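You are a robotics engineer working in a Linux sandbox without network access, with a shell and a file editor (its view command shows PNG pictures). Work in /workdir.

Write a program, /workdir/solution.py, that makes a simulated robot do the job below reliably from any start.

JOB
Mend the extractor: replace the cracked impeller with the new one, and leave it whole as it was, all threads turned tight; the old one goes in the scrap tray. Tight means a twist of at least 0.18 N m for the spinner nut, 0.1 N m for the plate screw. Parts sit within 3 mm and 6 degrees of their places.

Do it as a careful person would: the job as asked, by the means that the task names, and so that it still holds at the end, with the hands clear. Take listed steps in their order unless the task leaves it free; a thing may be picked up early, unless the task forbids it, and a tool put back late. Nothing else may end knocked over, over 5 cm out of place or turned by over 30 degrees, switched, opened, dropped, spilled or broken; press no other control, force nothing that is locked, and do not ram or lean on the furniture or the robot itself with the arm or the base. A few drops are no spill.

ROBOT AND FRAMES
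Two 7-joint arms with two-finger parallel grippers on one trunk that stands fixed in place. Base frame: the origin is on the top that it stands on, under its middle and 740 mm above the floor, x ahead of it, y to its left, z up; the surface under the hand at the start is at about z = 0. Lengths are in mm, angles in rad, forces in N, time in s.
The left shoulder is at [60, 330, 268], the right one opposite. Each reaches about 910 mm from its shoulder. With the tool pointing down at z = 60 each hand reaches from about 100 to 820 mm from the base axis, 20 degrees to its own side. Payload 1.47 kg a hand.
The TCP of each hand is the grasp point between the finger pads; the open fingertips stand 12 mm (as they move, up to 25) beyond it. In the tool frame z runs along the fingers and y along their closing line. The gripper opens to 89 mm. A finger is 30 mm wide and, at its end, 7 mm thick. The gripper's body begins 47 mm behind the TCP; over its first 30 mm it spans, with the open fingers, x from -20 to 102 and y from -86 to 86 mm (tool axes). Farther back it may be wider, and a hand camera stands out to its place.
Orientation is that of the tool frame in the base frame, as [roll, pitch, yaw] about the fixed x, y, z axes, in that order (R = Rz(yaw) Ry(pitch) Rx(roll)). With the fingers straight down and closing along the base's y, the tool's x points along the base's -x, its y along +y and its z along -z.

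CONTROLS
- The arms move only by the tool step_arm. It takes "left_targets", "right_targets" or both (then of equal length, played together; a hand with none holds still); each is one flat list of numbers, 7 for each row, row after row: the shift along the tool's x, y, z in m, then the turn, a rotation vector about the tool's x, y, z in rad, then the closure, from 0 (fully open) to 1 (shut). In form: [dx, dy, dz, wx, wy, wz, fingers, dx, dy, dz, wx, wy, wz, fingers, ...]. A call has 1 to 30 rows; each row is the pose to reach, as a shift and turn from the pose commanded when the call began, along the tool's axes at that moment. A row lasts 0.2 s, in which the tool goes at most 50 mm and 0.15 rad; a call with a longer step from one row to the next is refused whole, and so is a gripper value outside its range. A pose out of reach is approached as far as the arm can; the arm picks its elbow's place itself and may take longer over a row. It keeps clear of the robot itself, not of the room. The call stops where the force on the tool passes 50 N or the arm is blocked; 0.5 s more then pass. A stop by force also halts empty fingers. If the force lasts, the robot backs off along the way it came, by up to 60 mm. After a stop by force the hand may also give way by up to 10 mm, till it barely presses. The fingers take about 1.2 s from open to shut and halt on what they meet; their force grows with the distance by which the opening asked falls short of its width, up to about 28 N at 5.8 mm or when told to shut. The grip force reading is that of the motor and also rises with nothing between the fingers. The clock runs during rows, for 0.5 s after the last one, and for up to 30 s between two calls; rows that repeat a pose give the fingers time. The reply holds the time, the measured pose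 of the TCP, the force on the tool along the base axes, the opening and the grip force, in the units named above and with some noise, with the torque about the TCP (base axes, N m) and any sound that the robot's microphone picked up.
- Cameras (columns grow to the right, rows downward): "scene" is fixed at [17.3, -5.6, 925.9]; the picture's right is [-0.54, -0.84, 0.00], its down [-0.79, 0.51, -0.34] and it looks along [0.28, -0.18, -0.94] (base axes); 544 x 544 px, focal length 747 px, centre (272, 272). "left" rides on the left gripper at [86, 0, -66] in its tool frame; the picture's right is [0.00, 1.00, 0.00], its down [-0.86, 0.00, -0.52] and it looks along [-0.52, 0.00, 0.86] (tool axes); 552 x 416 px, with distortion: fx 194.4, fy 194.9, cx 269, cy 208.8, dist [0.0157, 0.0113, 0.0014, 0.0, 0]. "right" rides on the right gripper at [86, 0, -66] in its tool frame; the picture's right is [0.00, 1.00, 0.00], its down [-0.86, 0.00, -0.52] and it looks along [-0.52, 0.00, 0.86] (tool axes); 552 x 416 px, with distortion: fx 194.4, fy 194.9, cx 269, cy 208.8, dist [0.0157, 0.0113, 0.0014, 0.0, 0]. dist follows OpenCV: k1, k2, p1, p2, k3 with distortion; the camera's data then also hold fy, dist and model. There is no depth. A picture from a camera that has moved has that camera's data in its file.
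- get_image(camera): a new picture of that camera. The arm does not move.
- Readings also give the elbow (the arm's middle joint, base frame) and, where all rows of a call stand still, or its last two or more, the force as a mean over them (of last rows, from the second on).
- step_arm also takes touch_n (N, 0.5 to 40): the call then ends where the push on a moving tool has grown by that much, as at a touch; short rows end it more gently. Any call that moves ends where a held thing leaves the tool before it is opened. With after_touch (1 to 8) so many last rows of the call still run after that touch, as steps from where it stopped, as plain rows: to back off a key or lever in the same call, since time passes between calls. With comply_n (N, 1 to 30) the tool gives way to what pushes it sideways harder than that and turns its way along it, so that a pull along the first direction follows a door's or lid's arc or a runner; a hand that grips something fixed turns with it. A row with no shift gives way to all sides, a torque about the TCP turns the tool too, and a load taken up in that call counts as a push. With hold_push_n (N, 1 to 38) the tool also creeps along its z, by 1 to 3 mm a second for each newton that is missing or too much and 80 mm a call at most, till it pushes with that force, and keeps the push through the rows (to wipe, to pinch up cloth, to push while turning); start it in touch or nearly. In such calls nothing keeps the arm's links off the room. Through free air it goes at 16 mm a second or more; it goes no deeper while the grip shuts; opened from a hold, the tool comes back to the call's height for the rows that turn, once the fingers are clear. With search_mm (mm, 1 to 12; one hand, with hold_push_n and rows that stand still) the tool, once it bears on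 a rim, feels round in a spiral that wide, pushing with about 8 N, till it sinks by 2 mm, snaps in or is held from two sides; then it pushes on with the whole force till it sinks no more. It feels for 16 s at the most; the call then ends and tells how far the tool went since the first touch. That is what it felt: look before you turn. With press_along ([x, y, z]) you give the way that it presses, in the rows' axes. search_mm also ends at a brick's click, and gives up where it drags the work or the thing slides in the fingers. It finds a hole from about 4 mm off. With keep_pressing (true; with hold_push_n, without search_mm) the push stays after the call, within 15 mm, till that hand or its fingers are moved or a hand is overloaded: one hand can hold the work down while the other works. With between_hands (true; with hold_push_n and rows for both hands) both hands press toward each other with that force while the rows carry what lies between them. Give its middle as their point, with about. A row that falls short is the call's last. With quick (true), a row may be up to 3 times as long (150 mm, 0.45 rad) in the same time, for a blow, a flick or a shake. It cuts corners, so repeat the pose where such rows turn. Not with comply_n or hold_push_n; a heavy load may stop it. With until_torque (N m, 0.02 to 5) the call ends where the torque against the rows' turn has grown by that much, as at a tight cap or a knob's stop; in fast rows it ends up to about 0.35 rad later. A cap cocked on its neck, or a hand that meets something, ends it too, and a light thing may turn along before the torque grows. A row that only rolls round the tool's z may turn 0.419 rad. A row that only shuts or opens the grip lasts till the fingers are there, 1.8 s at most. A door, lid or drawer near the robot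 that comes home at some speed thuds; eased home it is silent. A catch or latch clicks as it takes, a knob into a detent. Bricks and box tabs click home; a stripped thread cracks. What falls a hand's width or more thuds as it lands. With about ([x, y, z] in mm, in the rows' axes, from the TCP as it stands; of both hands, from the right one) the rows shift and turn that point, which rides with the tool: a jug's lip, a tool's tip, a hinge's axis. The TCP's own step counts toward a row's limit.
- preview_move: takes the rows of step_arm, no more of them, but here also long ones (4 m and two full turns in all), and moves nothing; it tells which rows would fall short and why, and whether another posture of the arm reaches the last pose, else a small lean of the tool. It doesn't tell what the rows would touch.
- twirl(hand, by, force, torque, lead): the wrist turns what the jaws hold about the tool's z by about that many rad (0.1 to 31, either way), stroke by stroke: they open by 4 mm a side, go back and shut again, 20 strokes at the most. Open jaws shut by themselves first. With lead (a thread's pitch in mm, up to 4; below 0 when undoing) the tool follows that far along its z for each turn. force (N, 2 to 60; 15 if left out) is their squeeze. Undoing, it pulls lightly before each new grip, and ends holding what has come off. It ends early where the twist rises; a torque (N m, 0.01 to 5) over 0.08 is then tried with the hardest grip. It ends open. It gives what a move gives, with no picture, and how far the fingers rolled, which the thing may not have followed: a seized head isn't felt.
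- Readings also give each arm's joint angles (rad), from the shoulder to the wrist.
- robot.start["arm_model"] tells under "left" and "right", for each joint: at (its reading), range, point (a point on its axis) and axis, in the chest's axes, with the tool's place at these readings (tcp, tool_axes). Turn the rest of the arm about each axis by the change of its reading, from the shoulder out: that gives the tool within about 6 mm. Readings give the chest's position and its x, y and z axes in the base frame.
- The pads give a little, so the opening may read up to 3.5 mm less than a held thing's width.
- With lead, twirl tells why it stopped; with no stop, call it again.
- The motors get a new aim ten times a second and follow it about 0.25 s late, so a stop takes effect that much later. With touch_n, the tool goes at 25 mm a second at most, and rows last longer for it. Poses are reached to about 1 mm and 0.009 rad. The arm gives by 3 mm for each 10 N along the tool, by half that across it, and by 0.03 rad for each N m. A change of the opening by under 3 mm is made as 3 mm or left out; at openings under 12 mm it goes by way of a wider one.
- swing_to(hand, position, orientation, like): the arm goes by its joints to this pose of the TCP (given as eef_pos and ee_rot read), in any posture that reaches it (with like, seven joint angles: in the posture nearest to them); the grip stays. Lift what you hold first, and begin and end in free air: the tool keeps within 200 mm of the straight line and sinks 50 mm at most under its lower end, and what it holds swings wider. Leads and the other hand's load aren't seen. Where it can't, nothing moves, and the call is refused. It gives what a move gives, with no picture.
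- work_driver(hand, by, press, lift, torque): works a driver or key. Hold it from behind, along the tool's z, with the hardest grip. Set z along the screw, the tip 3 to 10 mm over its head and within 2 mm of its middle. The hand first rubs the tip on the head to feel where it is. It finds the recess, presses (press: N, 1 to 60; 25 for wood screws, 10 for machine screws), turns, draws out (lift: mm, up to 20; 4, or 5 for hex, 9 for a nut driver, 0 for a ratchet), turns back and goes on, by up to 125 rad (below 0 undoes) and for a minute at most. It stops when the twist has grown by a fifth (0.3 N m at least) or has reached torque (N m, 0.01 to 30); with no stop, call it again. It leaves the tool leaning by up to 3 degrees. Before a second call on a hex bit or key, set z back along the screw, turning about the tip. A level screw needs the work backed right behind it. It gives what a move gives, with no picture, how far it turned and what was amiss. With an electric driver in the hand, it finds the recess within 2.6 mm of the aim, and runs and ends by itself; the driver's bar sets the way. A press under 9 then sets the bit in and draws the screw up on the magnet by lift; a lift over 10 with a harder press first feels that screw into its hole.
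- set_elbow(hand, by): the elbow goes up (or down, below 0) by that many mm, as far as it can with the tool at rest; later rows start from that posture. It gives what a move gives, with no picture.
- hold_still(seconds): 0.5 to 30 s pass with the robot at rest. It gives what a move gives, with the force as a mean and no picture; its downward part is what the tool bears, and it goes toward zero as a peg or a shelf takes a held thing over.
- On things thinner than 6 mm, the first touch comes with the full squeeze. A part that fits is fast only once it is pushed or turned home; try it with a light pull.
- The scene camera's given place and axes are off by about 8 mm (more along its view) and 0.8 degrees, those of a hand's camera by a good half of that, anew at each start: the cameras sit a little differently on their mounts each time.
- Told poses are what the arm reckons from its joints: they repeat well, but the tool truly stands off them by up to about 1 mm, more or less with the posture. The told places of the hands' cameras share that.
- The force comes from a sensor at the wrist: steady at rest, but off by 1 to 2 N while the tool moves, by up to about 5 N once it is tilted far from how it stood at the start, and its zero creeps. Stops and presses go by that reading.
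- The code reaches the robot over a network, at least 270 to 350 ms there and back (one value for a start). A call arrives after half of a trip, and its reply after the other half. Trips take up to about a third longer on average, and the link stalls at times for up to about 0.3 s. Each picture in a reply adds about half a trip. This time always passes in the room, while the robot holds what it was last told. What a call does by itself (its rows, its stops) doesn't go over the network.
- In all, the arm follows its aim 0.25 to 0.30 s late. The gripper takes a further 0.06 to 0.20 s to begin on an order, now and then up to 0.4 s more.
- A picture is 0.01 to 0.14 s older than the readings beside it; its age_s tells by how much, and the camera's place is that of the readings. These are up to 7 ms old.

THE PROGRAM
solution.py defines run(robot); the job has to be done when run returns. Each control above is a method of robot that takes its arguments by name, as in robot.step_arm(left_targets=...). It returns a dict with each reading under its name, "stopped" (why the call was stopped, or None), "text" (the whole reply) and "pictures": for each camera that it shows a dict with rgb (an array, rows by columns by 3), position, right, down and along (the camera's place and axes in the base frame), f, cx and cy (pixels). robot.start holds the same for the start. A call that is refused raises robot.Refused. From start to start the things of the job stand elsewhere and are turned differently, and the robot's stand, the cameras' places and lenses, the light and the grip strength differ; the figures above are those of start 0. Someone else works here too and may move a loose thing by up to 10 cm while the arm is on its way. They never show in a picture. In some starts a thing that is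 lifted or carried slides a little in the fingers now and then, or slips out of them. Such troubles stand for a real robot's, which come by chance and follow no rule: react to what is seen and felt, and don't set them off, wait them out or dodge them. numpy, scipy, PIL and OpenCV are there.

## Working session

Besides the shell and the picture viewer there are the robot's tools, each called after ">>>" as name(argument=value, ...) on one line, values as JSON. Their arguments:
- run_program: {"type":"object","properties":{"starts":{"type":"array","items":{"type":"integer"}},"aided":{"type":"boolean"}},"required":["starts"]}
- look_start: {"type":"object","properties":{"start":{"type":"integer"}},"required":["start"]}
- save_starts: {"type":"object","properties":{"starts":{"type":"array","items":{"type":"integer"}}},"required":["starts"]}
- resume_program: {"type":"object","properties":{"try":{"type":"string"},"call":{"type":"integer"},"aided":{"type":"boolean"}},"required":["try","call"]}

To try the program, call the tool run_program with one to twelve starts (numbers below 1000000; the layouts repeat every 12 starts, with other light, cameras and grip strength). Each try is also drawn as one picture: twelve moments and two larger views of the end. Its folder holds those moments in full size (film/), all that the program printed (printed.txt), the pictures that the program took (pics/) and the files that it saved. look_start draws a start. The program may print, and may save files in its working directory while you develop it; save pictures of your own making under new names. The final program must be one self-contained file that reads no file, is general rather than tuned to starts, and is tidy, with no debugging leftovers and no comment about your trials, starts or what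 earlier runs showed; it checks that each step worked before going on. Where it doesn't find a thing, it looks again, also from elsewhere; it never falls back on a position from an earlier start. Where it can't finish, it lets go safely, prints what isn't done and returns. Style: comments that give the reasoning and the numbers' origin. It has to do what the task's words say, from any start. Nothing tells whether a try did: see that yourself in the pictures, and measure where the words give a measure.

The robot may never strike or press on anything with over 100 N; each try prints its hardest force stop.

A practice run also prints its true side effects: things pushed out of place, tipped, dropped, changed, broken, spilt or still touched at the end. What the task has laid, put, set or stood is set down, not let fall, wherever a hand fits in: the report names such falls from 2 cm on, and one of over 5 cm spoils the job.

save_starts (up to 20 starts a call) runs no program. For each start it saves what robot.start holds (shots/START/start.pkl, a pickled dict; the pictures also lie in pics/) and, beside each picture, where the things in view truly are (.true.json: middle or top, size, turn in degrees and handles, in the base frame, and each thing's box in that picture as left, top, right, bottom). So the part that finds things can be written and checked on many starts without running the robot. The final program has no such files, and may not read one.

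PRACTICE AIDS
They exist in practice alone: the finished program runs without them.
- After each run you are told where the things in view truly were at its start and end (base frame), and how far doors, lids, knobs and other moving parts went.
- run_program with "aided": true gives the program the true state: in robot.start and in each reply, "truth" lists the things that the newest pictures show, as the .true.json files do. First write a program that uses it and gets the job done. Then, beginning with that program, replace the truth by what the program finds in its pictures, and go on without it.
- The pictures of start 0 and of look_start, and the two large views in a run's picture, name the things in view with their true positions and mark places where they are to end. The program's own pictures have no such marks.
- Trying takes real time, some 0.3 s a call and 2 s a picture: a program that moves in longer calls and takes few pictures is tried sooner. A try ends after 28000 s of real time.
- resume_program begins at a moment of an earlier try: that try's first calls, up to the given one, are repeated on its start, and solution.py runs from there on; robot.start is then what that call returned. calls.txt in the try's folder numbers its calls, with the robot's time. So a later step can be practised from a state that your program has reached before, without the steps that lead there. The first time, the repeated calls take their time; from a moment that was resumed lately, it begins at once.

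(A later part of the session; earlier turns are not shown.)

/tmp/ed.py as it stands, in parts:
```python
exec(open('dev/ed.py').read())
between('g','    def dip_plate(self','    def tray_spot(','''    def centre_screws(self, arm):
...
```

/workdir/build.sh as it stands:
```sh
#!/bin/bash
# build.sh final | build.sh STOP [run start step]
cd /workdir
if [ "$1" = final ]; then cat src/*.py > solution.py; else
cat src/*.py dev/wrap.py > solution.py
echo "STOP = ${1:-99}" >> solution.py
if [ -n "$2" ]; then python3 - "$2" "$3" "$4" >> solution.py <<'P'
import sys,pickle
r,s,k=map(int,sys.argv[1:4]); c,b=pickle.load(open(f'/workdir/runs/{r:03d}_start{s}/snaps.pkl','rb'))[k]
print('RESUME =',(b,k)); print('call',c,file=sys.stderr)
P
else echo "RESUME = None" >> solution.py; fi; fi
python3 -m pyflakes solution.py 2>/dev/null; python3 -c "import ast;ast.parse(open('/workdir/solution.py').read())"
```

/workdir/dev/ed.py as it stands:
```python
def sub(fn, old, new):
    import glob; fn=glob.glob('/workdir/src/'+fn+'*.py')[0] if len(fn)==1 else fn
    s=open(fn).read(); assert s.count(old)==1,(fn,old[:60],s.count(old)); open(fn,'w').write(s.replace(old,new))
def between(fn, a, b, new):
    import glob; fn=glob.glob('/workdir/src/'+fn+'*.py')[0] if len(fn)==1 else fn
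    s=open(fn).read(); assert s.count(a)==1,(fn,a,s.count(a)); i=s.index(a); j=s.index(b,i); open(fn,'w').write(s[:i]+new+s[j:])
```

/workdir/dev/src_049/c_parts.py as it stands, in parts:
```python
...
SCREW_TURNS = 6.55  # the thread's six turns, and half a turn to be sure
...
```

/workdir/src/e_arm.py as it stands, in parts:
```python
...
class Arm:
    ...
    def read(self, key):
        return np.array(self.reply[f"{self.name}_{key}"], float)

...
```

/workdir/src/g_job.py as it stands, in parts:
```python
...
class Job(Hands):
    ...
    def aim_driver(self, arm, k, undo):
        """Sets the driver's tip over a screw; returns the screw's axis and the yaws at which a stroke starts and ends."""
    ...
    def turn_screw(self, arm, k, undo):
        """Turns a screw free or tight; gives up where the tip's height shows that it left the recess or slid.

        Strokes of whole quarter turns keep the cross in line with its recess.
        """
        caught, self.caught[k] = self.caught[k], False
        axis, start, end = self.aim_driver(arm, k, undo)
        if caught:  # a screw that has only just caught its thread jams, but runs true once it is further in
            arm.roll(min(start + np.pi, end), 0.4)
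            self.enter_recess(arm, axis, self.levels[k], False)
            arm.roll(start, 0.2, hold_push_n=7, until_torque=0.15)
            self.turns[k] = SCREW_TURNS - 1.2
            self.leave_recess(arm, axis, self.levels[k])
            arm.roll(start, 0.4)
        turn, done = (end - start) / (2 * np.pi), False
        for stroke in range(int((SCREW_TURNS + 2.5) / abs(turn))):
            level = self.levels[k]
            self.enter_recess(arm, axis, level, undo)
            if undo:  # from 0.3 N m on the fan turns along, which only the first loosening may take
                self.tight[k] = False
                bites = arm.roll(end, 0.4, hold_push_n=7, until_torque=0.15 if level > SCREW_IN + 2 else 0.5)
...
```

```bash
cd /workdir; cat > /tmp/p.py <<'E'
exec(open('dev/ed.py').read())
sub('g', """        caught, self.caught[k] = self.caught[k], False
        axis, start, end = self.aim_driver(arm, k, undo)
        if caught:  # a screw that has only just caught its thread jams, but runs true once it is further in
""", """        axis, start, end = self.aim_driver(arm, k, undo)
        if self.caught[k]:  # a screw that has only just caught its thread jams, but runs true once it is further in
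""")
sub('g', """            self.turns[k] = SCREW_TURNS - 1.2
""", """            self.turns[k], self.caught[k] = SCREW_TURNS - 1.2, False
""")
E
python3 /tmp/p.py; cat src/d_room.py; ./build.sh 99
```

```text
# ---------------------------------------------------------------------------------- the room

MAP = grid((160, 0), (500, 760), 5, 0)  # all of the table that a hand can reach
EASEL = (210.0, 193.0, 265.0)  # the leaflet's easel: half width, depth, height


def table_map(views):
    """Which cells of MAP show bare table, and which were seen at all.

    The table's colour is the commonest one ahead of the robot. Ratios of colours stay the same
    in shadow, and tell it from the stand and everything white. The floor is much like it, so the
    map ends where the smooth area does: at the step in brightness along the table's edges.
    """
    ahead = (MAP[..., 0] > 100) & (MAP[..., 0] < 340) & (np.abs(MAP[..., 1]) < 450)
    seen, bare, smooth = np.zeros((3, *MAP.shape[:2]))
    for view in views:
        pixels = view.project(MAP)
        visible = view.sees(pixels)
        image = np.log(cv2.GaussianBlur(view.rgb, (0, 0), 1.2) + 5)
        steps = view.sample(cv2.morphologyEx(image[..., 1], cv2.MORPH_GRADIENT, np.ones((5, 5))), pixels)
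        red, green, blue = np.moveaxis(view.sample(image, pixels), -1, 0)
        colour = np.stack([red - green, green - blue, green], -1)
        off = colour - np.median(colour[visible & ahead], 0)
        alike = visible & np.all(np.abs(off - [0.01, 0.01, -0.25]) < [0.055, 0.08, 0.8], -1)
        seen += visible
        bare += alike
        smooth += alike & (steps < 0.09)

    def area(votes):  # a cell may be hidden from most sides
        cells = ndimage.binary_opening(votes >= np.maximum(0.3 * seen, 1), np.ones((4, 4)))
        labels, _ = ndimage.label(cells)
        return np.isin(labels, labels[ahead & cells])

    core = area(smooth)
    rows, columns = (np.flatnonzero(core.sum(axis) > 35) for axis in (1, 0))
    bounds = np.zeros_like(core)
    bounds[rows[0]:rows[-1] + 1, columns[0]:columns[-1] + 1] = True
    return area(bare * bounds), seen > 0


def find_easel(table, seen):
    """The middle of the easel's front foot, with yaw pointing to its back, and the match's score.

    In the table map it is the one straight-edged blank of its width with table on three sides.
    """
    signs = np.where(table, -1, 1).astype(np.float32) * seen
    spots = grid((0, 0), 260, 5, 0)
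    best = (0.0, None)
    for yaw in np.arange(0, 2 * np.pi, 0.04):
        x, y = np.moveaxis(np.abs((spots @ frame(pose((0, 0), 0, yaw)))[..., :2] - [40, 0]), -1, 0)
        inside = (x < 40) & (y < EASEL[0])
        front = ~inside & (y < EASEL[0]) & (x < 70) & (spots[..., :2] @ heading(yaw) < 0)
        ends = (x < 40) & (y >= EASEL[0]) & (y < EASEL[0] + 40)
        shape = inside / inside.sum() - 0.6 * front / front.sum() - 0.4 * ends / ends.sum()
        match = cv2.filter2D(signs, -1, shape.astype(np.float32) / 2, borderType=cv2.BORDER_CONSTANT)
        cell = np.unravel_index(match.argmax(), match.shape)
        if match[cell] > best[0]:
            best = (float(match[cell]), pose(MAP[cell], 0, yaw))
    return best[1], best[0]


def find_stand(views, stand):
    """The stand's pose, and in how many pictures the driver shows in it.

    The driver is the one upright thing that is red at its cap, dark below and red again at its
    collar. The stand's base then lies on that side of it where the pictures show most wood.
    """
    votes = 0
    for view in views:
        pixels = [view.project(MAP + [0, 0, z]) for z in (205, 160, 124)]
        cap, shank, collar = (view.sample(view.plane("red"), p) for p in pixels)
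        dark = 110 + view.sample(view.plane("dark"), pixels[1])
        likeness = np.min([cap / 70, collar / 50, dark / 30, (30 - shank) / 20], 0).clip(0, 1) * view.sees(pixels[0])
        votes += cv2.blur(cv2.dilate(cv2.blur(np.float32(likeness), (3, 3)), np.ones((4, 4), np.uint8)), (4, 4))
    bore = MAP[np.unravel_index(votes.argmax(), votes.shape)]
    base = grid((0, 0), stand.half - 5, 8, 12).reshape(-1, 3)

    def wood(at):
        pixels = [(view, view.project(place(at, base))) for view in views]
        return np.mean(np.concatenate([[0]] + [view.sample(view.plane("wood"), p)[view.sees(p)] for view, p in pixels]))

    poses = [compose(pose(bore, 0, yaw), pose(np.negative(BORE), 0, 0)) for yaw in np.arange(-np.pi, np.pi, 0.1)]
    return max(poses, key=wood), float(votes.max())


def find_spout(views, at):
    """Of the four quarter turns of the fan's pose, the one that puts the spout where the pictures show it."""
    x, y, half_x, half_y, top = SPOUT
    spots = grid((x, y + 8), (half_x + 14, half_y + 6), 3, top).reshape(-1, 3)
    out = np.max(np.abs(spots[:, :2] - [x, y]) - [half_x, half_y], 1)

    def contrast(turned):
        gains = [0]
        for view in views:
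            pixels = view.project(place(turned, spots))
            white, seen = view.sample(view.plane("white"), pixels), view.sees(pixels)
            if seen.mean() > 0.8:
                gains.append(white[seen & (out < -4)].mean() - white[seen & (out > 4)].mean())
        return np.mean(gains)

    return max((at + [0, 0, 0, k * QUARTER, 0, 0] for k in range(4)), key=contrast)


def hand_balls(width):
    """Balls (x, y, height over the TCP, radius) that fill the hand, its camera and the wrist."""
    side, tip = width / 2, 15 - finger_reach(width)
    return np.array([(0, s * y, z, r) for s in (-1, 1) for y, z, r in
                     ((side, tip, 15), (side + 8, 22, 16), (side + 22, 47, 22), (34, 85, 32))]
                    + [(0, 0, 78, 42), (0, 0, 125, 48), (0, 0, 175, 48), (0, 0, 235, 52),
                       (86, 0, 70, 22), (60, 0, 108, 18)], float)


def arm_balls(arm, poses, width):
    """Centres (pose, ball, xyz) and radii of balls on the hand and the forearm, and the arm's slack.

    The slack is how far each pose lies inside the arm's range, in mm or the like. The wrist
    stands 247 over the TCP and 76 toward the shoulder; upper arm and forearm are 298 and 351
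    long. With the wrist under 150 from the shoulder the elbow is at its stop, and the arm then
    swings it out sideways, where these balls no longer tell where it is.
    """
    axes, hand = frame(poses), hand_balls(width)
    up = axes[..., 2]
    wrist = poses[:, :3] + 247 * up
    out = (wrist - arm.shoulder) * [1, 1, 0]
    radius = np.linalg.norm(out, axis=1)
    out /= radius[:, None] + 1e-9
    azimuth = np.arctan2(out[:, 1], out[:, 0])
    wrist -= 76 * (out - np.sum(out * up, 1, keepdims=True) * up)
    offset = wrist - arm.shoulder
    span = np.linalg.norm(offset, axis=1)
    rise = (np.arctan2(offset[:, 2], np.sum(offset * out, 1))
            + np.arccos(np.clip((298 ** 2 + span ** 2 - 351 ** 2) / (2 * 298 * span), -1, 1)))
    elbow = arm.shoulder + 298 * (np.cos(rise)[:, None] * out + np.sin(rise)[:, None] * [0, 0, 1])
    forearm = wrist[:, None] + np.linspace(0, 1, 5)[:, None] * (elbow - wrist)[:, None]
    centres = np.concatenate([poses[:, None, :3] + hand[:, :3] @ axes.transpose(0, 2, 1), forearm], 1)
    twist = np.abs(poses[:, 3] - azimuth)
    slack = np.min([640 - span, 2 * (span - 150), 600 * (2.66 - rise), 100 * (3.3 - twist), 100 * (2.7 - np.abs(azimuth))], 0)
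    return centres, np.r_[hand[:, 3], np.full(5, 58.0)], slack


def rod_distance(points, a, b):
    a, along = np.array(a, float), np.subtract(b, a)
    t = np.clip((points - a) @ along / (along @ along), 0, 1)
    return np.linalg.norm(points - a - t[..., None] * along, axis=-1)


def base_distance(points, arm):
    return rod_distance(points, arm.shoulder * [1, 1, 0], arm.shoulder + [0, 0, 20]) - 66


class Room:
    """Everything that a hand or its load must keep clear of."""

    def __init__(self, arms, parts):
        self.arms, self.parts = arms, parts
        self.easel = self.table = None
        self.walls = (-np.inf, np.inf, np.inf)
        self.known_free = max(arm.aim[0] for arm in arms) + 50  # no wall stands where a hand started

    def survey(self, views):
        """Maps the table's top and the easel, once the parts are known."""
        self.easel, self.walls = None, (-np.inf, np.inf, np.inf)
        self.table, seen = table_map(views)
        hidden = self.distance(MAP) < 20
        easel, score = find_easel(self.table, seen & ~hidden)
        self.easel = easel if score > 0.72 else None
        x, y, _ = MAP[self.table].T
        self.walls = y.min(), y.max(), max(x.max(), self.known_free)  # one may stand at each edge
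        self.table |= hidden & np.all((MAP >= [x.min(), y.min(), 0]) & (MAP <= [x.max(), y.max(), 0]), -1)

    def table_room(self, points):
        """How far the points lie inside the bare table."""
        cells = np.round((points[..., 1::-1] - MAP[0, 0, 1::-1]) / 5)
        room = 5 * ndimage.distance_transform_edt(np.pad(self.table, 1))
        return ndimage.map_coordinates(room, np.moveaxis(cells + 1, -1, 0), order=0)

    def distance(self, points, near=None, bases=True):
        """From points to the nearest fixture or part, but for held parts and those stacked at near."""
        right, left, ahead = self.walls
        gaps = [points[..., 1] - right, left - points[..., 1], ahead - points[..., 0]]
        boxes = [(pose((0, 0), 0, 0), (-22, 0, 84, 45, 112))]  # the foot and plate of the robot's mast
        for part in self.parts:
            at, held = part.at, any(arm.load is part for arm in self.arms)
            if at is None or held:
                continue
            if near is None or cdist([at[:2]], np.atleast_2d(near)[:, :2]).min() > max(0.7 * part.half[0], 30):
                boxes += [(at, box) for box in part.boxes]
        for at, (x, y, half_x, half_y, top) in boxes:
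            flat = points[..., :2] - at[:2]
            out = np.stack([np.abs(flat @ heading(at[3]) - x) - half_x,
                            np.abs(flat @ heading(at[3] + QUARTER) - y) - half_y, points[..., 2] - at[2] - top])
            gaps.append(np.linalg.norm(np.maximum(out, 0), axis=0) + np.minimum(out.max(0), 0))
        if self.easel is not None:
            half, depth, height = EASEL
            flat = points[..., :2] - self.easel[:2]
            back, aside = flat @ heading(self.easel[3]), flat @ heading(self.easel[3] + QUARTER)
            over = (points[..., 2] * depth - back * height) / np.hypot(depth, height)
            gaps.append(np.max([np.abs(aside) - half, over, -back, points[..., 2] - height], 0) - 5)
        gaps.append(rod_distance(points, (0, 0, 100), (-150, 0, 800)) - 24)  # the mast's pole
        gaps += [base_distance(points, arm) for arm in self.arms if bases]
        return np.min(gaps, 0)

    def clearance(self, arm, poses, width, near=None, other=None, with_load=False):
        """How much room the arm has in each pose, with the other hand at rest or at (pose, width)."""
        poses = np.atleast_2d(poses)
        centres, radii, slack = arm_balls(arm, poses, width)
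        if with_load and arm.load is not None:
            outline = place(arm.held, arm.load.outline)
            centres = np.concatenate([poses[:, None, :3] + outline @ frame(poses).transpose(0, 2, 1), centres], 1)
            radii = np.r_[np.zeros(len(outline)), radii]
        other_pose, other_width = other or (arm.other.rest, OPEN)
        theirs, sizes, _ = arm_balls(arm.other, other_pose[None], other_width)
        # Its upper arm starts from a link that stands out toward the robot's middle.
        link = arm.other.shoulder + [*(80 * heading(arm.other.azimuth(other_pose) - arm.other.side * QUARTER)), 5]
        theirs = np.vstack([theirs[0], np.linspace(link, theirs[0, -1], 4)])
        between = cdist(centres.reshape(-1, 3), theirs) - np.r_[sizes, np.full(4, 60)]
        own = base_distance(centres, arm)
        own[:, -5:] = np.inf  # the forearm folds over its own base as far as the elbow's stop lets it
        gaps = np.min([self.distance(centres, near, bases=False), own, base_distance(centres, arm.other),
                       between.min(1).reshape(own.shape)], 0) - radii
        return np.minimum(gaps.min(1), slack)

    def routes(self, arm, start, goal, width, other):
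        """Clear ways past the other hand at (pose, width) as lists of corners, the quickest first; low ones for a load."""
        def room(poses):
            return self.clearance(arm, poses, width, other=other, with_load=True).min()

        margin = min(12.0, room([start, goal]) - 1)
        low, top = sorted([start[2], goal[2]])
        levels = [top] + [z for z in np.arange(100, 420, 40.0) if z > low and abs(z - top) > 10]
        ways = [[start, goal], [start, at_height(start, goal[2]), goal], [start, at_height(goal, start[2]), goal]]
        widest = max(abs(start[1]), abs(goal[1]), 330)
        for z in levels:
            ends = at_height(start, z), at_height(goal, z)
            ways.append([start, *ends, goal])
            for x in (150, 230, 310, 390):
                for y in np.arange(-480.0, 481, 80):
                    if abs(y) <= widest:
                        for yaw in ((start[3] + goal[3]) / 2, arm.azimuth((x, y))):
                            ways.append([start, ends[0], pose((x, y), z, yaw), ends[1], goal])

        def cost(way):
            steps = np.diff(way, axis=0)
            rows = np.maximum(np.linalg.norm(steps[:, :3], axis=1) / 40, np.linalg.norm(steps[:, 3:], axis=1) / 0.14)
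            return np.sum(rows + 1.5 * (rows > 0)) + (way[1][2] / 15 if arm.load is not None and len(way) > 3 else 0)

        for way in sorted(ways, key=cost):
            if room(way) >= margin and room(polyline(way, 15, 0.15)) >= margin:
                yield way

    def free_spots(self, arm, part, near, turn):
        """Poses for the part on bare table, within the arm's easy reach, nearest to near first.

        turn is the part's yaw in the hand, which faces away from its shoulder, more or less.
        """
        spots = MAP[::4, ::4].reshape(-1, 3)
        reach = arm.radius(spots.T)
        spots = spots[(reach > 220) & (reach < 620) & (spots[:, 0] > 80) & (self.table_room(spots) > 50)]
        poses = np.array([pose(spot, 0, arm.azimuth(spot) + turn + aside) for spot in spots for aside in (0, 0.5, -0.5)])
        poses = poses.reshape(-1, 6)
        cover = np.vstack([part.outline, part.outline / 2, [(0, 0, 0)]])
        cover = poses[:, None, :3] + cover @ frame(poses).transpose(0, 2, 1)
        room = np.minimum(self.table_room(cover), self.distance(cover)).min(1, initial=40)
        cost = np.linalg.norm(poses[:, :2] - near[:2], axis=1) - 6 * room
        for at in poses[np.argsort(cost + 1e4 * (room < 18), kind="stable")][:np.sum(room >= 18)]:
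            tool = pose(at, part.grip_height, at[3] - turn)
            if self.clearance(arm, [tool, tool + [0, 0, 90, 0, 0, 0]], OPEN).min() > 20:
                yield at

    def slides(self, housing, margin):
        """Ways along which the fan can be slid, as lists of shifts from where it is, the shortest first."""
        start, shifts = housing.pose, grid((0, 0), 200, 10, 0)
        outline = place(start, np.vstack([housing.outline, square(SPOUT[2:4], 0, 3)[0] + [*SPOUT[:2], 0]]))
        points = shifts[:, :, None] + outline
        room, first = self.distance(points, start).min(-1), (len(shifts) // 2,) * 2
        free = (room >= min(room[first] - 1, margin)) & (self.table_room(points) > 0).all(-1)
        ways = [[first]]
        for way in ways:
            yield [pose(shifts[cell], 0, 0) for cell in way]
            for step in ((0, 1), (1, 0), (0, -1), (-1, 0), (1, 1), (-1, 1), (1, -1), (-1, -1)):
                cell = tuple(np.clip(np.add(way[-1], step), 0, len(shifts) - 1))
                if free[cell] and cell != first:
                    free[cell] = False
                    ways.append([*way, cell])
```

```bash
cd /workdir; cat > /tmp/p.py <<'E'
exec(open('dev/ed.py').read())
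sub('d', """    twist = np.abs(poses[:, 3] - azimuth)
    slack = np.min([640 - span, 2 * (span - 150), 600 * (2.66 - rise), 100 * (3.3 - twist), 100 * (2.7 - np.abs(azimuth))], 0)
""", """    twist, swing = np.abs(poses[:, 3] - azimuth), np.abs(azimuth)
    slack = np.min([640 - span, 2 * (span - 150), 600 * (2.66 - rise), 100 * (3.3 - twist), 100 * (2.7 - swing)], 0)
""")
E
python3 /tmp/p.py; ./build.sh 99; timeout 500 python3 dev/dry.py 42 98 2>&1 | tail -5; cp -r src dev/src_050; tail -3 solution.py
```

```text
While undoing the plate screws: no hand can reach the driver.
98 2 ok cpu 8 gri:r @240,260 dri:r(0.30) q3 q3 pla:r @500,-380 nut:r @300,0 old:r new:r nut:r pla:r dri:r(0.30) q3 q3 gri:r
    pickle.dump(SHOTS, open("shots.pkl", "wb")); pickle.dump(snaps, open("snaps.pkl", "wb"))
STOP = 99
RESUME = None
```

```bash
cd /workdir; cat dev/dry.py; grep -l "no hand can reach" runs/04[6-9]*/log.txt; for f in $(grep -l "no hand can reach" runs/04[6-9]*/log.txt); do echo $f; grep -B4 -A4 "no hand can reach" $f | cut -c1-200; done | head -90
```

```text
# planning dry run: the robot is replaced by perfect instant motion
import sys; sys.path.insert(0,'/workdir/dev')
MAIN=__name__=='__main__'
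import h; from h import *; src(*'abcdefg'); globals().update(vars(h))
LOG=[]
Job.dip_plate=lambda *a:True
def play(self,poses,**o):
    poses=np.array(poses,ndmin=2); self.aim=poses[-1].copy(); self.reply={'text':'pop snap','stopped':None}; J.rows+=len(poses); J.calls+=1
    if o.get('touch_n')==4: self.aim[2]+=5.5
    return o.get('touch_n')==4
Arm.play=play; Arm.pose=property(lambda s:s.aim.copy()); Arm.push=0.0
def width(s):
    if s.opening: return s.opening
    return s.load.grip_width if s.load else getattr(J,'want',0)
Arm.width=property(width); Arm.twist=0.0; Arm.tare=lambda s:None
Arm.reaches=lambda s,way: bool(arm_balls(s,polyline([s.aim,*way]),30)[2].min()>-3)
class Dry(Job):
    def locate(s,arm,part): pass
    def check_load(s,arm,exact=True): pass
    def gauge_driver(s,arm,mark,at,beside): return at
    def lower(s,arm,at,force=3,step=4): arm.aim[2]+=at[2]-arm.load_pose()[2]; return 0
    def fetch(s,part,ch):
        s.want=part.grip_width; arm=super().fetch(part,ch); l=np.hypot(*arm.aim[4:])
        LOG.append('%s:%s%s'%(part.name[:3],arm.name[0],'(%.2f)'%l if l>0.02 else '')); return arm
    def park(s,arm,near=None):
        p=arm.load; super().park(arm,near); LOG.append('@%d,%d'%tuple(p.pose[:2]))
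    def turn_screw(s,arm,k,undo):
        a,b=s.begin_strokes(arm,place(s.housing.pose,(*SCREWS[k],0)),(SCREW_IN,CARRY),undo); LOG.append('q%d'%round(abs(a-b)/QUARTER))
        arm.roll(b,0.4); s.turns[k]=7*undo; s.tight[k]=not undo; return True
    def nut_holds(s,arm): return s.nut.seat[2]<49.9 or s.step>7
    def tighten(s,arm,end,*a): arm.roll(end,0.4); return s.nut.seat[2]<42.5
    def slide_fan(s,way): LOG.append('slide%d,%d'%tuple(way[-1][:2])); super().slide_fan(way)
def dry(run,start,change=None):
    global J
    real=h.Job; h.Job=Dry; Arm.pose=P0; J=job=offjob(run,start,1); h.Job=real; Arm.pose=property(lambda s:s.aim.copy())
    job.rows=job.calls=0; LOG.clear(); t0=time.process_time()
    job.tight=[True,True]; job.turns=[0,0]; job.slid=np.zeros(6); job.nut_on=True
    if change and not change(job): return None
    ok=True
    for k,(name,step) in enumerate(job.steps()):
        if k==0: continue
        job.step=k+1
        if not job.attempt(name,step): ok=False; break
        if k==6: job.new.seat[2]=12
    print(start,start%12,'ok' if ok else 'FAIL','cpu %.0f'%(time.process_time()-t0),' '.join(LOG),flush=True); return job
P0=property(lambda s: pose((300,0),300,0))
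if MAIN:
    for s in map(int,sys.argv[2:]): dry(int(sys.argv[1]),s)
runs/046_start132/log.txt
runs/046_start133/log.txt
runs/047_start145/log.txt
runs/048_start161/log.txt
runs/049_start169/log.txt
runs/046_start132/log.txt
      screws [([517.0, 349.0, 4.0], [-5.0, 14.0], 78)]
    search plate (219.1 371.7 0.0 y75.6 l0.0,0.0) 0.62
    fit[67] plate x3 (419.1 339.7 0.0 y-15.6 l0.0,0.0) share 0.00 moved 0.0 err [205.13 -35.29] dyaw -0.6 true z [0.0, 27.0] tilt 5
    fit[67] plate x3 (214.7 375.0 0.0 y-15.0 l0.0,0.0) share 0.67 moved 5.5 err [ 0.7  -0.01] dyaw -0.0 true z [0.0, 27.0] tilt 5
While x on: no hand can reach the plate.
  #442 t847 l free_hands n1  (466.0 302.0 299.8 y-38.7 l0.1,-0.1) F[ 0.5  0.2 -0.3] Mz-0.01 w88.8 J-13/0/119  
  #443 t848 r free_hands n1  (312.0 -328.0 469.0 y25.6 l0.1,0.2) F[ 0.2 -0.3 -0.2] Mz-0.02 w54.7 J-35/-8/107  
  #445 t851 l travel n8  (310.5 329.7 470.4 y-25.5 l-0.1,0.1) F[ 0.4  0.1 -0.2] Mz0.00 w88.8 J-35/0/107  
While x on: no hand can reach the plate.
  #446 t852 l free_hands n1  (310.5 329.7 470.3 y-25.6 l-0.1,0.1) F[ 0.4  0.  -0.2] Mz0.00 w88.8 J-35/0/107  
  #447 t853 r free_hands n1  (312.0 -328.0 469.0 y25.6 l0.1,0.2) F[ 0.2 -0.1  0.1] Mz-0.02 w54.7 J-35/-8/107  
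While x on: no hand can reach the plate.
  #448 t854 l free_hands n1  (310.5 329.7 470.3 y-25.6 l-0.1,0.1) F[ 0.3  0.1 -0.2] Mz0.00 w88.8 J-35/0/107  
  #449 t855 r free_hands n1  (312.0 -328.0 469.0 y25.6 l0.1,0.2) F[ 0.2 -0.5  0. ] Mz-0.01 w54.7 J-35/-8/107  
While x on: no hand can reach the plate.
  #450 t856 l free_hands n1  (310.5 329.7 470.3 y-25.6 l-0.1,0.1) F[ 0.3  0.  -0.2] Mz0.00 w88.8 J-35/0/107  
  #451 t858 r free_hands n1  (312.0 -328.0 469.0 y25.6 l0.1,0.2) F[ 0.2 -0.4  0. ] Mz-0.01 w54.7 J-35/-8/107  
While x on: no hand can reach the plate.
  #452 t859 l free_hands n1  (310.5 329.7 470.3 y-25.6 l-0.1,0.1) F[ 0.3  0.1 -0.3] Mz0.00 w88.8 J-35/0/107  
  #453 t860 r free_hands n1  (312.0 -328.0 469.0 y25.6 l0.1,0.2) F[ 0.2 -0.2 -0.1] Mz-0.01 w54.7 J-35/-8/107  
X trial 2
While x on: no hand can reach the plate.
  #454 t861 l free_hands n1  (310.5 329.7 470.3 y-25.6 l-0.1,0.1) F[ 0.4  0.1 -0.2] Mz-0.01 w88.8 J-35/0/107  
  #455 t862 r free_hands n1  (312.0 -328.0 469.0 y25.6 l0.1,0.2) F[ 0.4 -0.1 -0.2] Mz-0.01 w54.7 J-35/-8/107  
While x on: no hand can reach the plate.
  #456 t863 l free_hands n1  (310.5 329.7 470.3 y-25.6 l-0.1,0.1) F[ 0.4  0.2 -0.2] Mz0.00 w88.8 J-35/0/107  
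  #457 t864 r free_hands n1  (312.0 -328.0 469.0 y25.6 l0.1,0.2) F[ 0.  -0.1 -0.3] Mz-0.01 w54.7 J-35/-8/107  
While x on: no hand can reach the plate.
  #458 t865 l free_hands n1  (310.5 329.7 470.3 y-25.6 l-0.1,0.1) F[ 0.4  0.  -0.2] Mz0.00 w88.8 J-35/0/107  
  #459 t866 r free_hands n1  (312.0 -328.0 469.0 y25.6 l0.1,0.2) F[ 0.1 -0.2 -0.5] Mz-0.01 w54.7 J-35/-8/107  
While x on: no hand can reach the plate.
  #460 t868 l free_hands n1  (310.5 329.7 470.3 y-25.6 l-0.1,0.1) F[ 0.4  0.1 -0.3] Mz-0.01 w88.8 J-35/0/107  
  #461 t869 r free_hands n1  (312.0 -328.0 469.0 y25.6 l0.1,0.2) F[ 0.1 -0.3 -0.2] Mz-0.01 w54.7 J-35/-8/107  
While x on: no hand can reach the plate.
  #462 t870 l free_hands n1  (310.5 329.7 470.3 y-25.6 l-0.1,0.1) F[ 0.4  0.  -0.2] Mz0.00 w88.8 J-35/0/107  
  #463 t871 r free_hands n1  (312.0 -328.0 469.0 y25.6 l0.1,0.2) F[ 0.3 -0.2  0. ] Mz-0.01 w54.7 J-35/-8/107  
While x on: no hand can reach the plate.
  #464 t872 l free_hands n1  (310.5 329.7 470.3 y-25.6 l-0.1,0.1) F[ 0.3  0.1 -0.2] Mz0.00 w88.8 J-35/0/107  
  #465 t873 r free_hands n1  (312.0 -328.0 469.0 y25.6 l0.1,0.2) F[0.4 0.  0.2] Mz-0.01 w54.7 J-35/-8/107  
  #467 t878 r travel n17  (221.6 -171.3 138.3 y-90.4 l-0.3,0.1) F[ 0.5 -0.4  0.2] Mz-0.01 w43.9 J-63/45/167  
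      screws [([517.0, 349.0, 4.0], [-5.0, 14.0], 78)]
--
  #656 t1265 l put_on_nut n1  (223.6 -170.5 70.4 y22.1 l-0.1,0.0) F[ 1.7 -1.3  0.1] Mz-0.02 w27.1 J23/13/114  
  #657 t1267 l grip n1  (223.6 -170.4 70.3 y22.1 l-0.1,0.0) F[0.6 0.  0. ] Mz0.01 w44.4 J23/13/114  
  #658 t1269 l release n5  (223.1 -170.8 136.6 y22.2 l-0.1,0.0) F[ 0.5 -0.1  0. ] Mz-0.01 w44.4 J16/14/111  
== STEP 8 putting on the plate at call 658 cpu 35
While putting on the plate: no hand can reach the plate.
  #659 t1270 l free_hands n1  (223.0 -170.8 136.2 y22.1 l-0.1,0.0) F[ 0.6 -0.1 -0.1] Mz-0.01 w44.4 J16/14/111  
  #660 t1271 r free_hands n1  (310.4 -329.4 470.2 y26.0 l0.1,0.3) F[ 0.4  0.  -0.1] Mz-0.02 w44.4 J-37/-13/107  
  #661 t1273 l free_hands n7  (223.0 -170.8 202.7 y22.1 l-0.1,0.0) F[ 0.7 -0.1  0. ] Mz-0.01 w44.4 J12/15/106  
  #663 t1280 l travel n27  (308.0 329.6 471.4 y-25.5 l-0.0,-0.1) F[0.7 0.  0. ] Mz0.00 w44.4 J-39/-19/106  
While putting on the plate: no hand can reach the plate.
  #664 t1281 l free_hands n1  (306.3 329.4 472.1 y-25.5 l-0.0,-0.1) F[ 0.7 -0.2 -0.1] Mz-0.01 w44.4 J-39/-18/106  
  #665 t1282 r free_hands n1  (310.4 -329.4 470.2 y26.0 l0.1,0.3) F[ 0.5 -0.2  0.3] Mz-0.01 w44.4 J-37/-13/107  
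While putting on the plate: no hand can reach the plate.
  #666 t1283 l free_hands n1  (305.0 329.4 472.1 y-25.5 l-0.0,-0.1) F[ 0.7 -0.1  0.1] Mz0.00 w44.4 J-40/-18/106  
  #667 t1284 r free_hands n1  (310.4 -329.4 470.2 y26.0 l0.1,0.3) F[0.4 0.1 0.2] Mz-0.01 w44.4 J-37/-13/107  
While putting on the plate: no hand can reach the plate.
  #668 t1285 l free_hands n1  (305.1 329.4 472.0 y-25.5 l-0.0,-0.1) F[0.7 0.1 0. ] Mz0.00 w44.4 J-40/-18/106  
  #669 t1286 r free_hands n1  (310.4 -329.4 470.2 y26.0 l0.1,0.3) F[ 0.2 -0.2  0.2] Mz-0.01 w44.4 J-37/-13/107  
While putting on the plate: no hand can reach the plate.
  #670 t1288 l free_hands n1  (305.1 329.4 472.0 y-25.5 l-0.0,-0.1) F[ 0.7 -0.1  0.1] Mz0.00 w44.4 J-40/-18/106  
  #671 t1289 r free_hands n1  (310.4 -329.4 470.2 y26.0 l0.1,0.3) F[ 0.2 -0.2  0.2] Mz-0.01 w44.4 J-37/-13/107  
While putting on the plate: no hand can reach the plate.
  #672 t1290 l free_hands n1  (305.1 329.4 472.0 y-25.5 l-0.0,-0.1) F[0.7 0.  0. ] Mz0.00 w44.4 J-40/-18/106  
  #673 t1291 r free_hands n1  (310.4 -329.4 470.2 y26.0 l0.1,0.3) F[ 0.1 -0.3 -0.1] Mz-0.01 w44.4 J-37/-13/107  
== FAILED putting on the plate
runs/046_start133/log.txt
  #74 t148 r lower n14 t3 (308.4 246.5 48.2 y38.4 l-0.7,-0.4) F[-0.1 -0.4 -0.8] Mz0.00 w42.0 J51/43/85 row 14 (right hand): the force on the tool changed by as much as 
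  #75 t150 r grip n1  (308.6 246.5 48.3 y38.4 l-0.8,-0.4) F[-0.1 -0.4 -0.1] Mz0.00 w62.4 J51/43/85  
  #76 t151 r release n5  (309.0 246.6 114.0 y38.4 l-0.8,-0.4) F[ 0.3 -0.3 -0.7] Mz-0.01 w62.4 J46/46/83  
== STEP 2 undoing the plate screws at call 76 cpu 20
While undoing the plate screws: no hand can reach the driver.
  #77 t157 l free_hands n1  (309.8 329.7 467.6 y-25.6 l-0.1,0.0) F[ 0.  -0.1  0.1] Mz0.00 w0.0 J-35/2/108  
  #78 t158 r free_hands n1  (308.9 247.0 113.8 y38.4 l-0.8,-0.4) F[ 0.2 -0.2 -0.2] Mz-0.01 w62.4 J46/46/83  
  #79 t161 r free_hands n7  (309.2 246.5 180.7 y38.5 l-0.8,-0.4) F[ 0.6 -0.4  0. ] Mz0.00 w62.4 J42/48/78  
  #81 t166 r travel n19  (312.3 -330.2 469.9 y25.9 l0.1,-0.3) F[ 0.2 -0.3 -0.4] Mz0.00 w62.4 J-35/4/107  
runs/047_start145/log.txt
  #74 t142 r lower n14 t3 (299.7 241.0 42.7 y38.3 l-0.1,0.0) F[-0.1  0.6  0.4] Mz0.01 w41.9 J53/47/86 row 14 (right hand): the force on the tool changed by as much as 
  #75 t143 r grip n1  (299.6 239.9 42.8 y38.3 l-0.1,0.0) F[-0.3  0.  -0.1] Mz-0.01 w62.0 J53/47/87  
  #76 t145 r release n5  (300.3 239.9 108.9 y38.3 l-0.1,0.0) F[-0.2  0.1 -0.2] Mz-0.02 w62.0 J47/50/85  
== STEP 2 undoing the plate screws at call 76 cpu 18
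While undoing the plate screws: no hand can reach the driver.
  #77 t150 l free_hands n1  (309.5 329.2 469.9 y-25.6 l-0.0,-0.1) F[ 0.2  0.6 -0.3] Mz0.00 w0.0 J-36/8/107  
  #78 t151 r free_hands n1  (300.2 240.0 108.4 y38.3 l-0.1,0.0) F[-0.2  0.2 -0.1] Mz-0.01 w62.0 J47/50/85  
  #79 t154 r free_hands n7  (300.8 239.9 175.0 y38.3 l-0.1,0.0) F[-0.1  0.  -0.2] Mz-0.01 w62.4 J43/54/80  
  #81 t159 r travel n19  (312.3 -330.2 469.6 y26.0 l0.4,0.1) F[-0.2  0.1  0. ] Mz-0.01 w62.0 J-35/6/107  
runs/048_start161/log.txt
  #351 t711 r travel n3  (122.2 131.7 103.9 y67.5 l-0.3,0.2) F[ 0.7 -0.2  0.3] Mz0.01 w38.5 J13/43/127  
```

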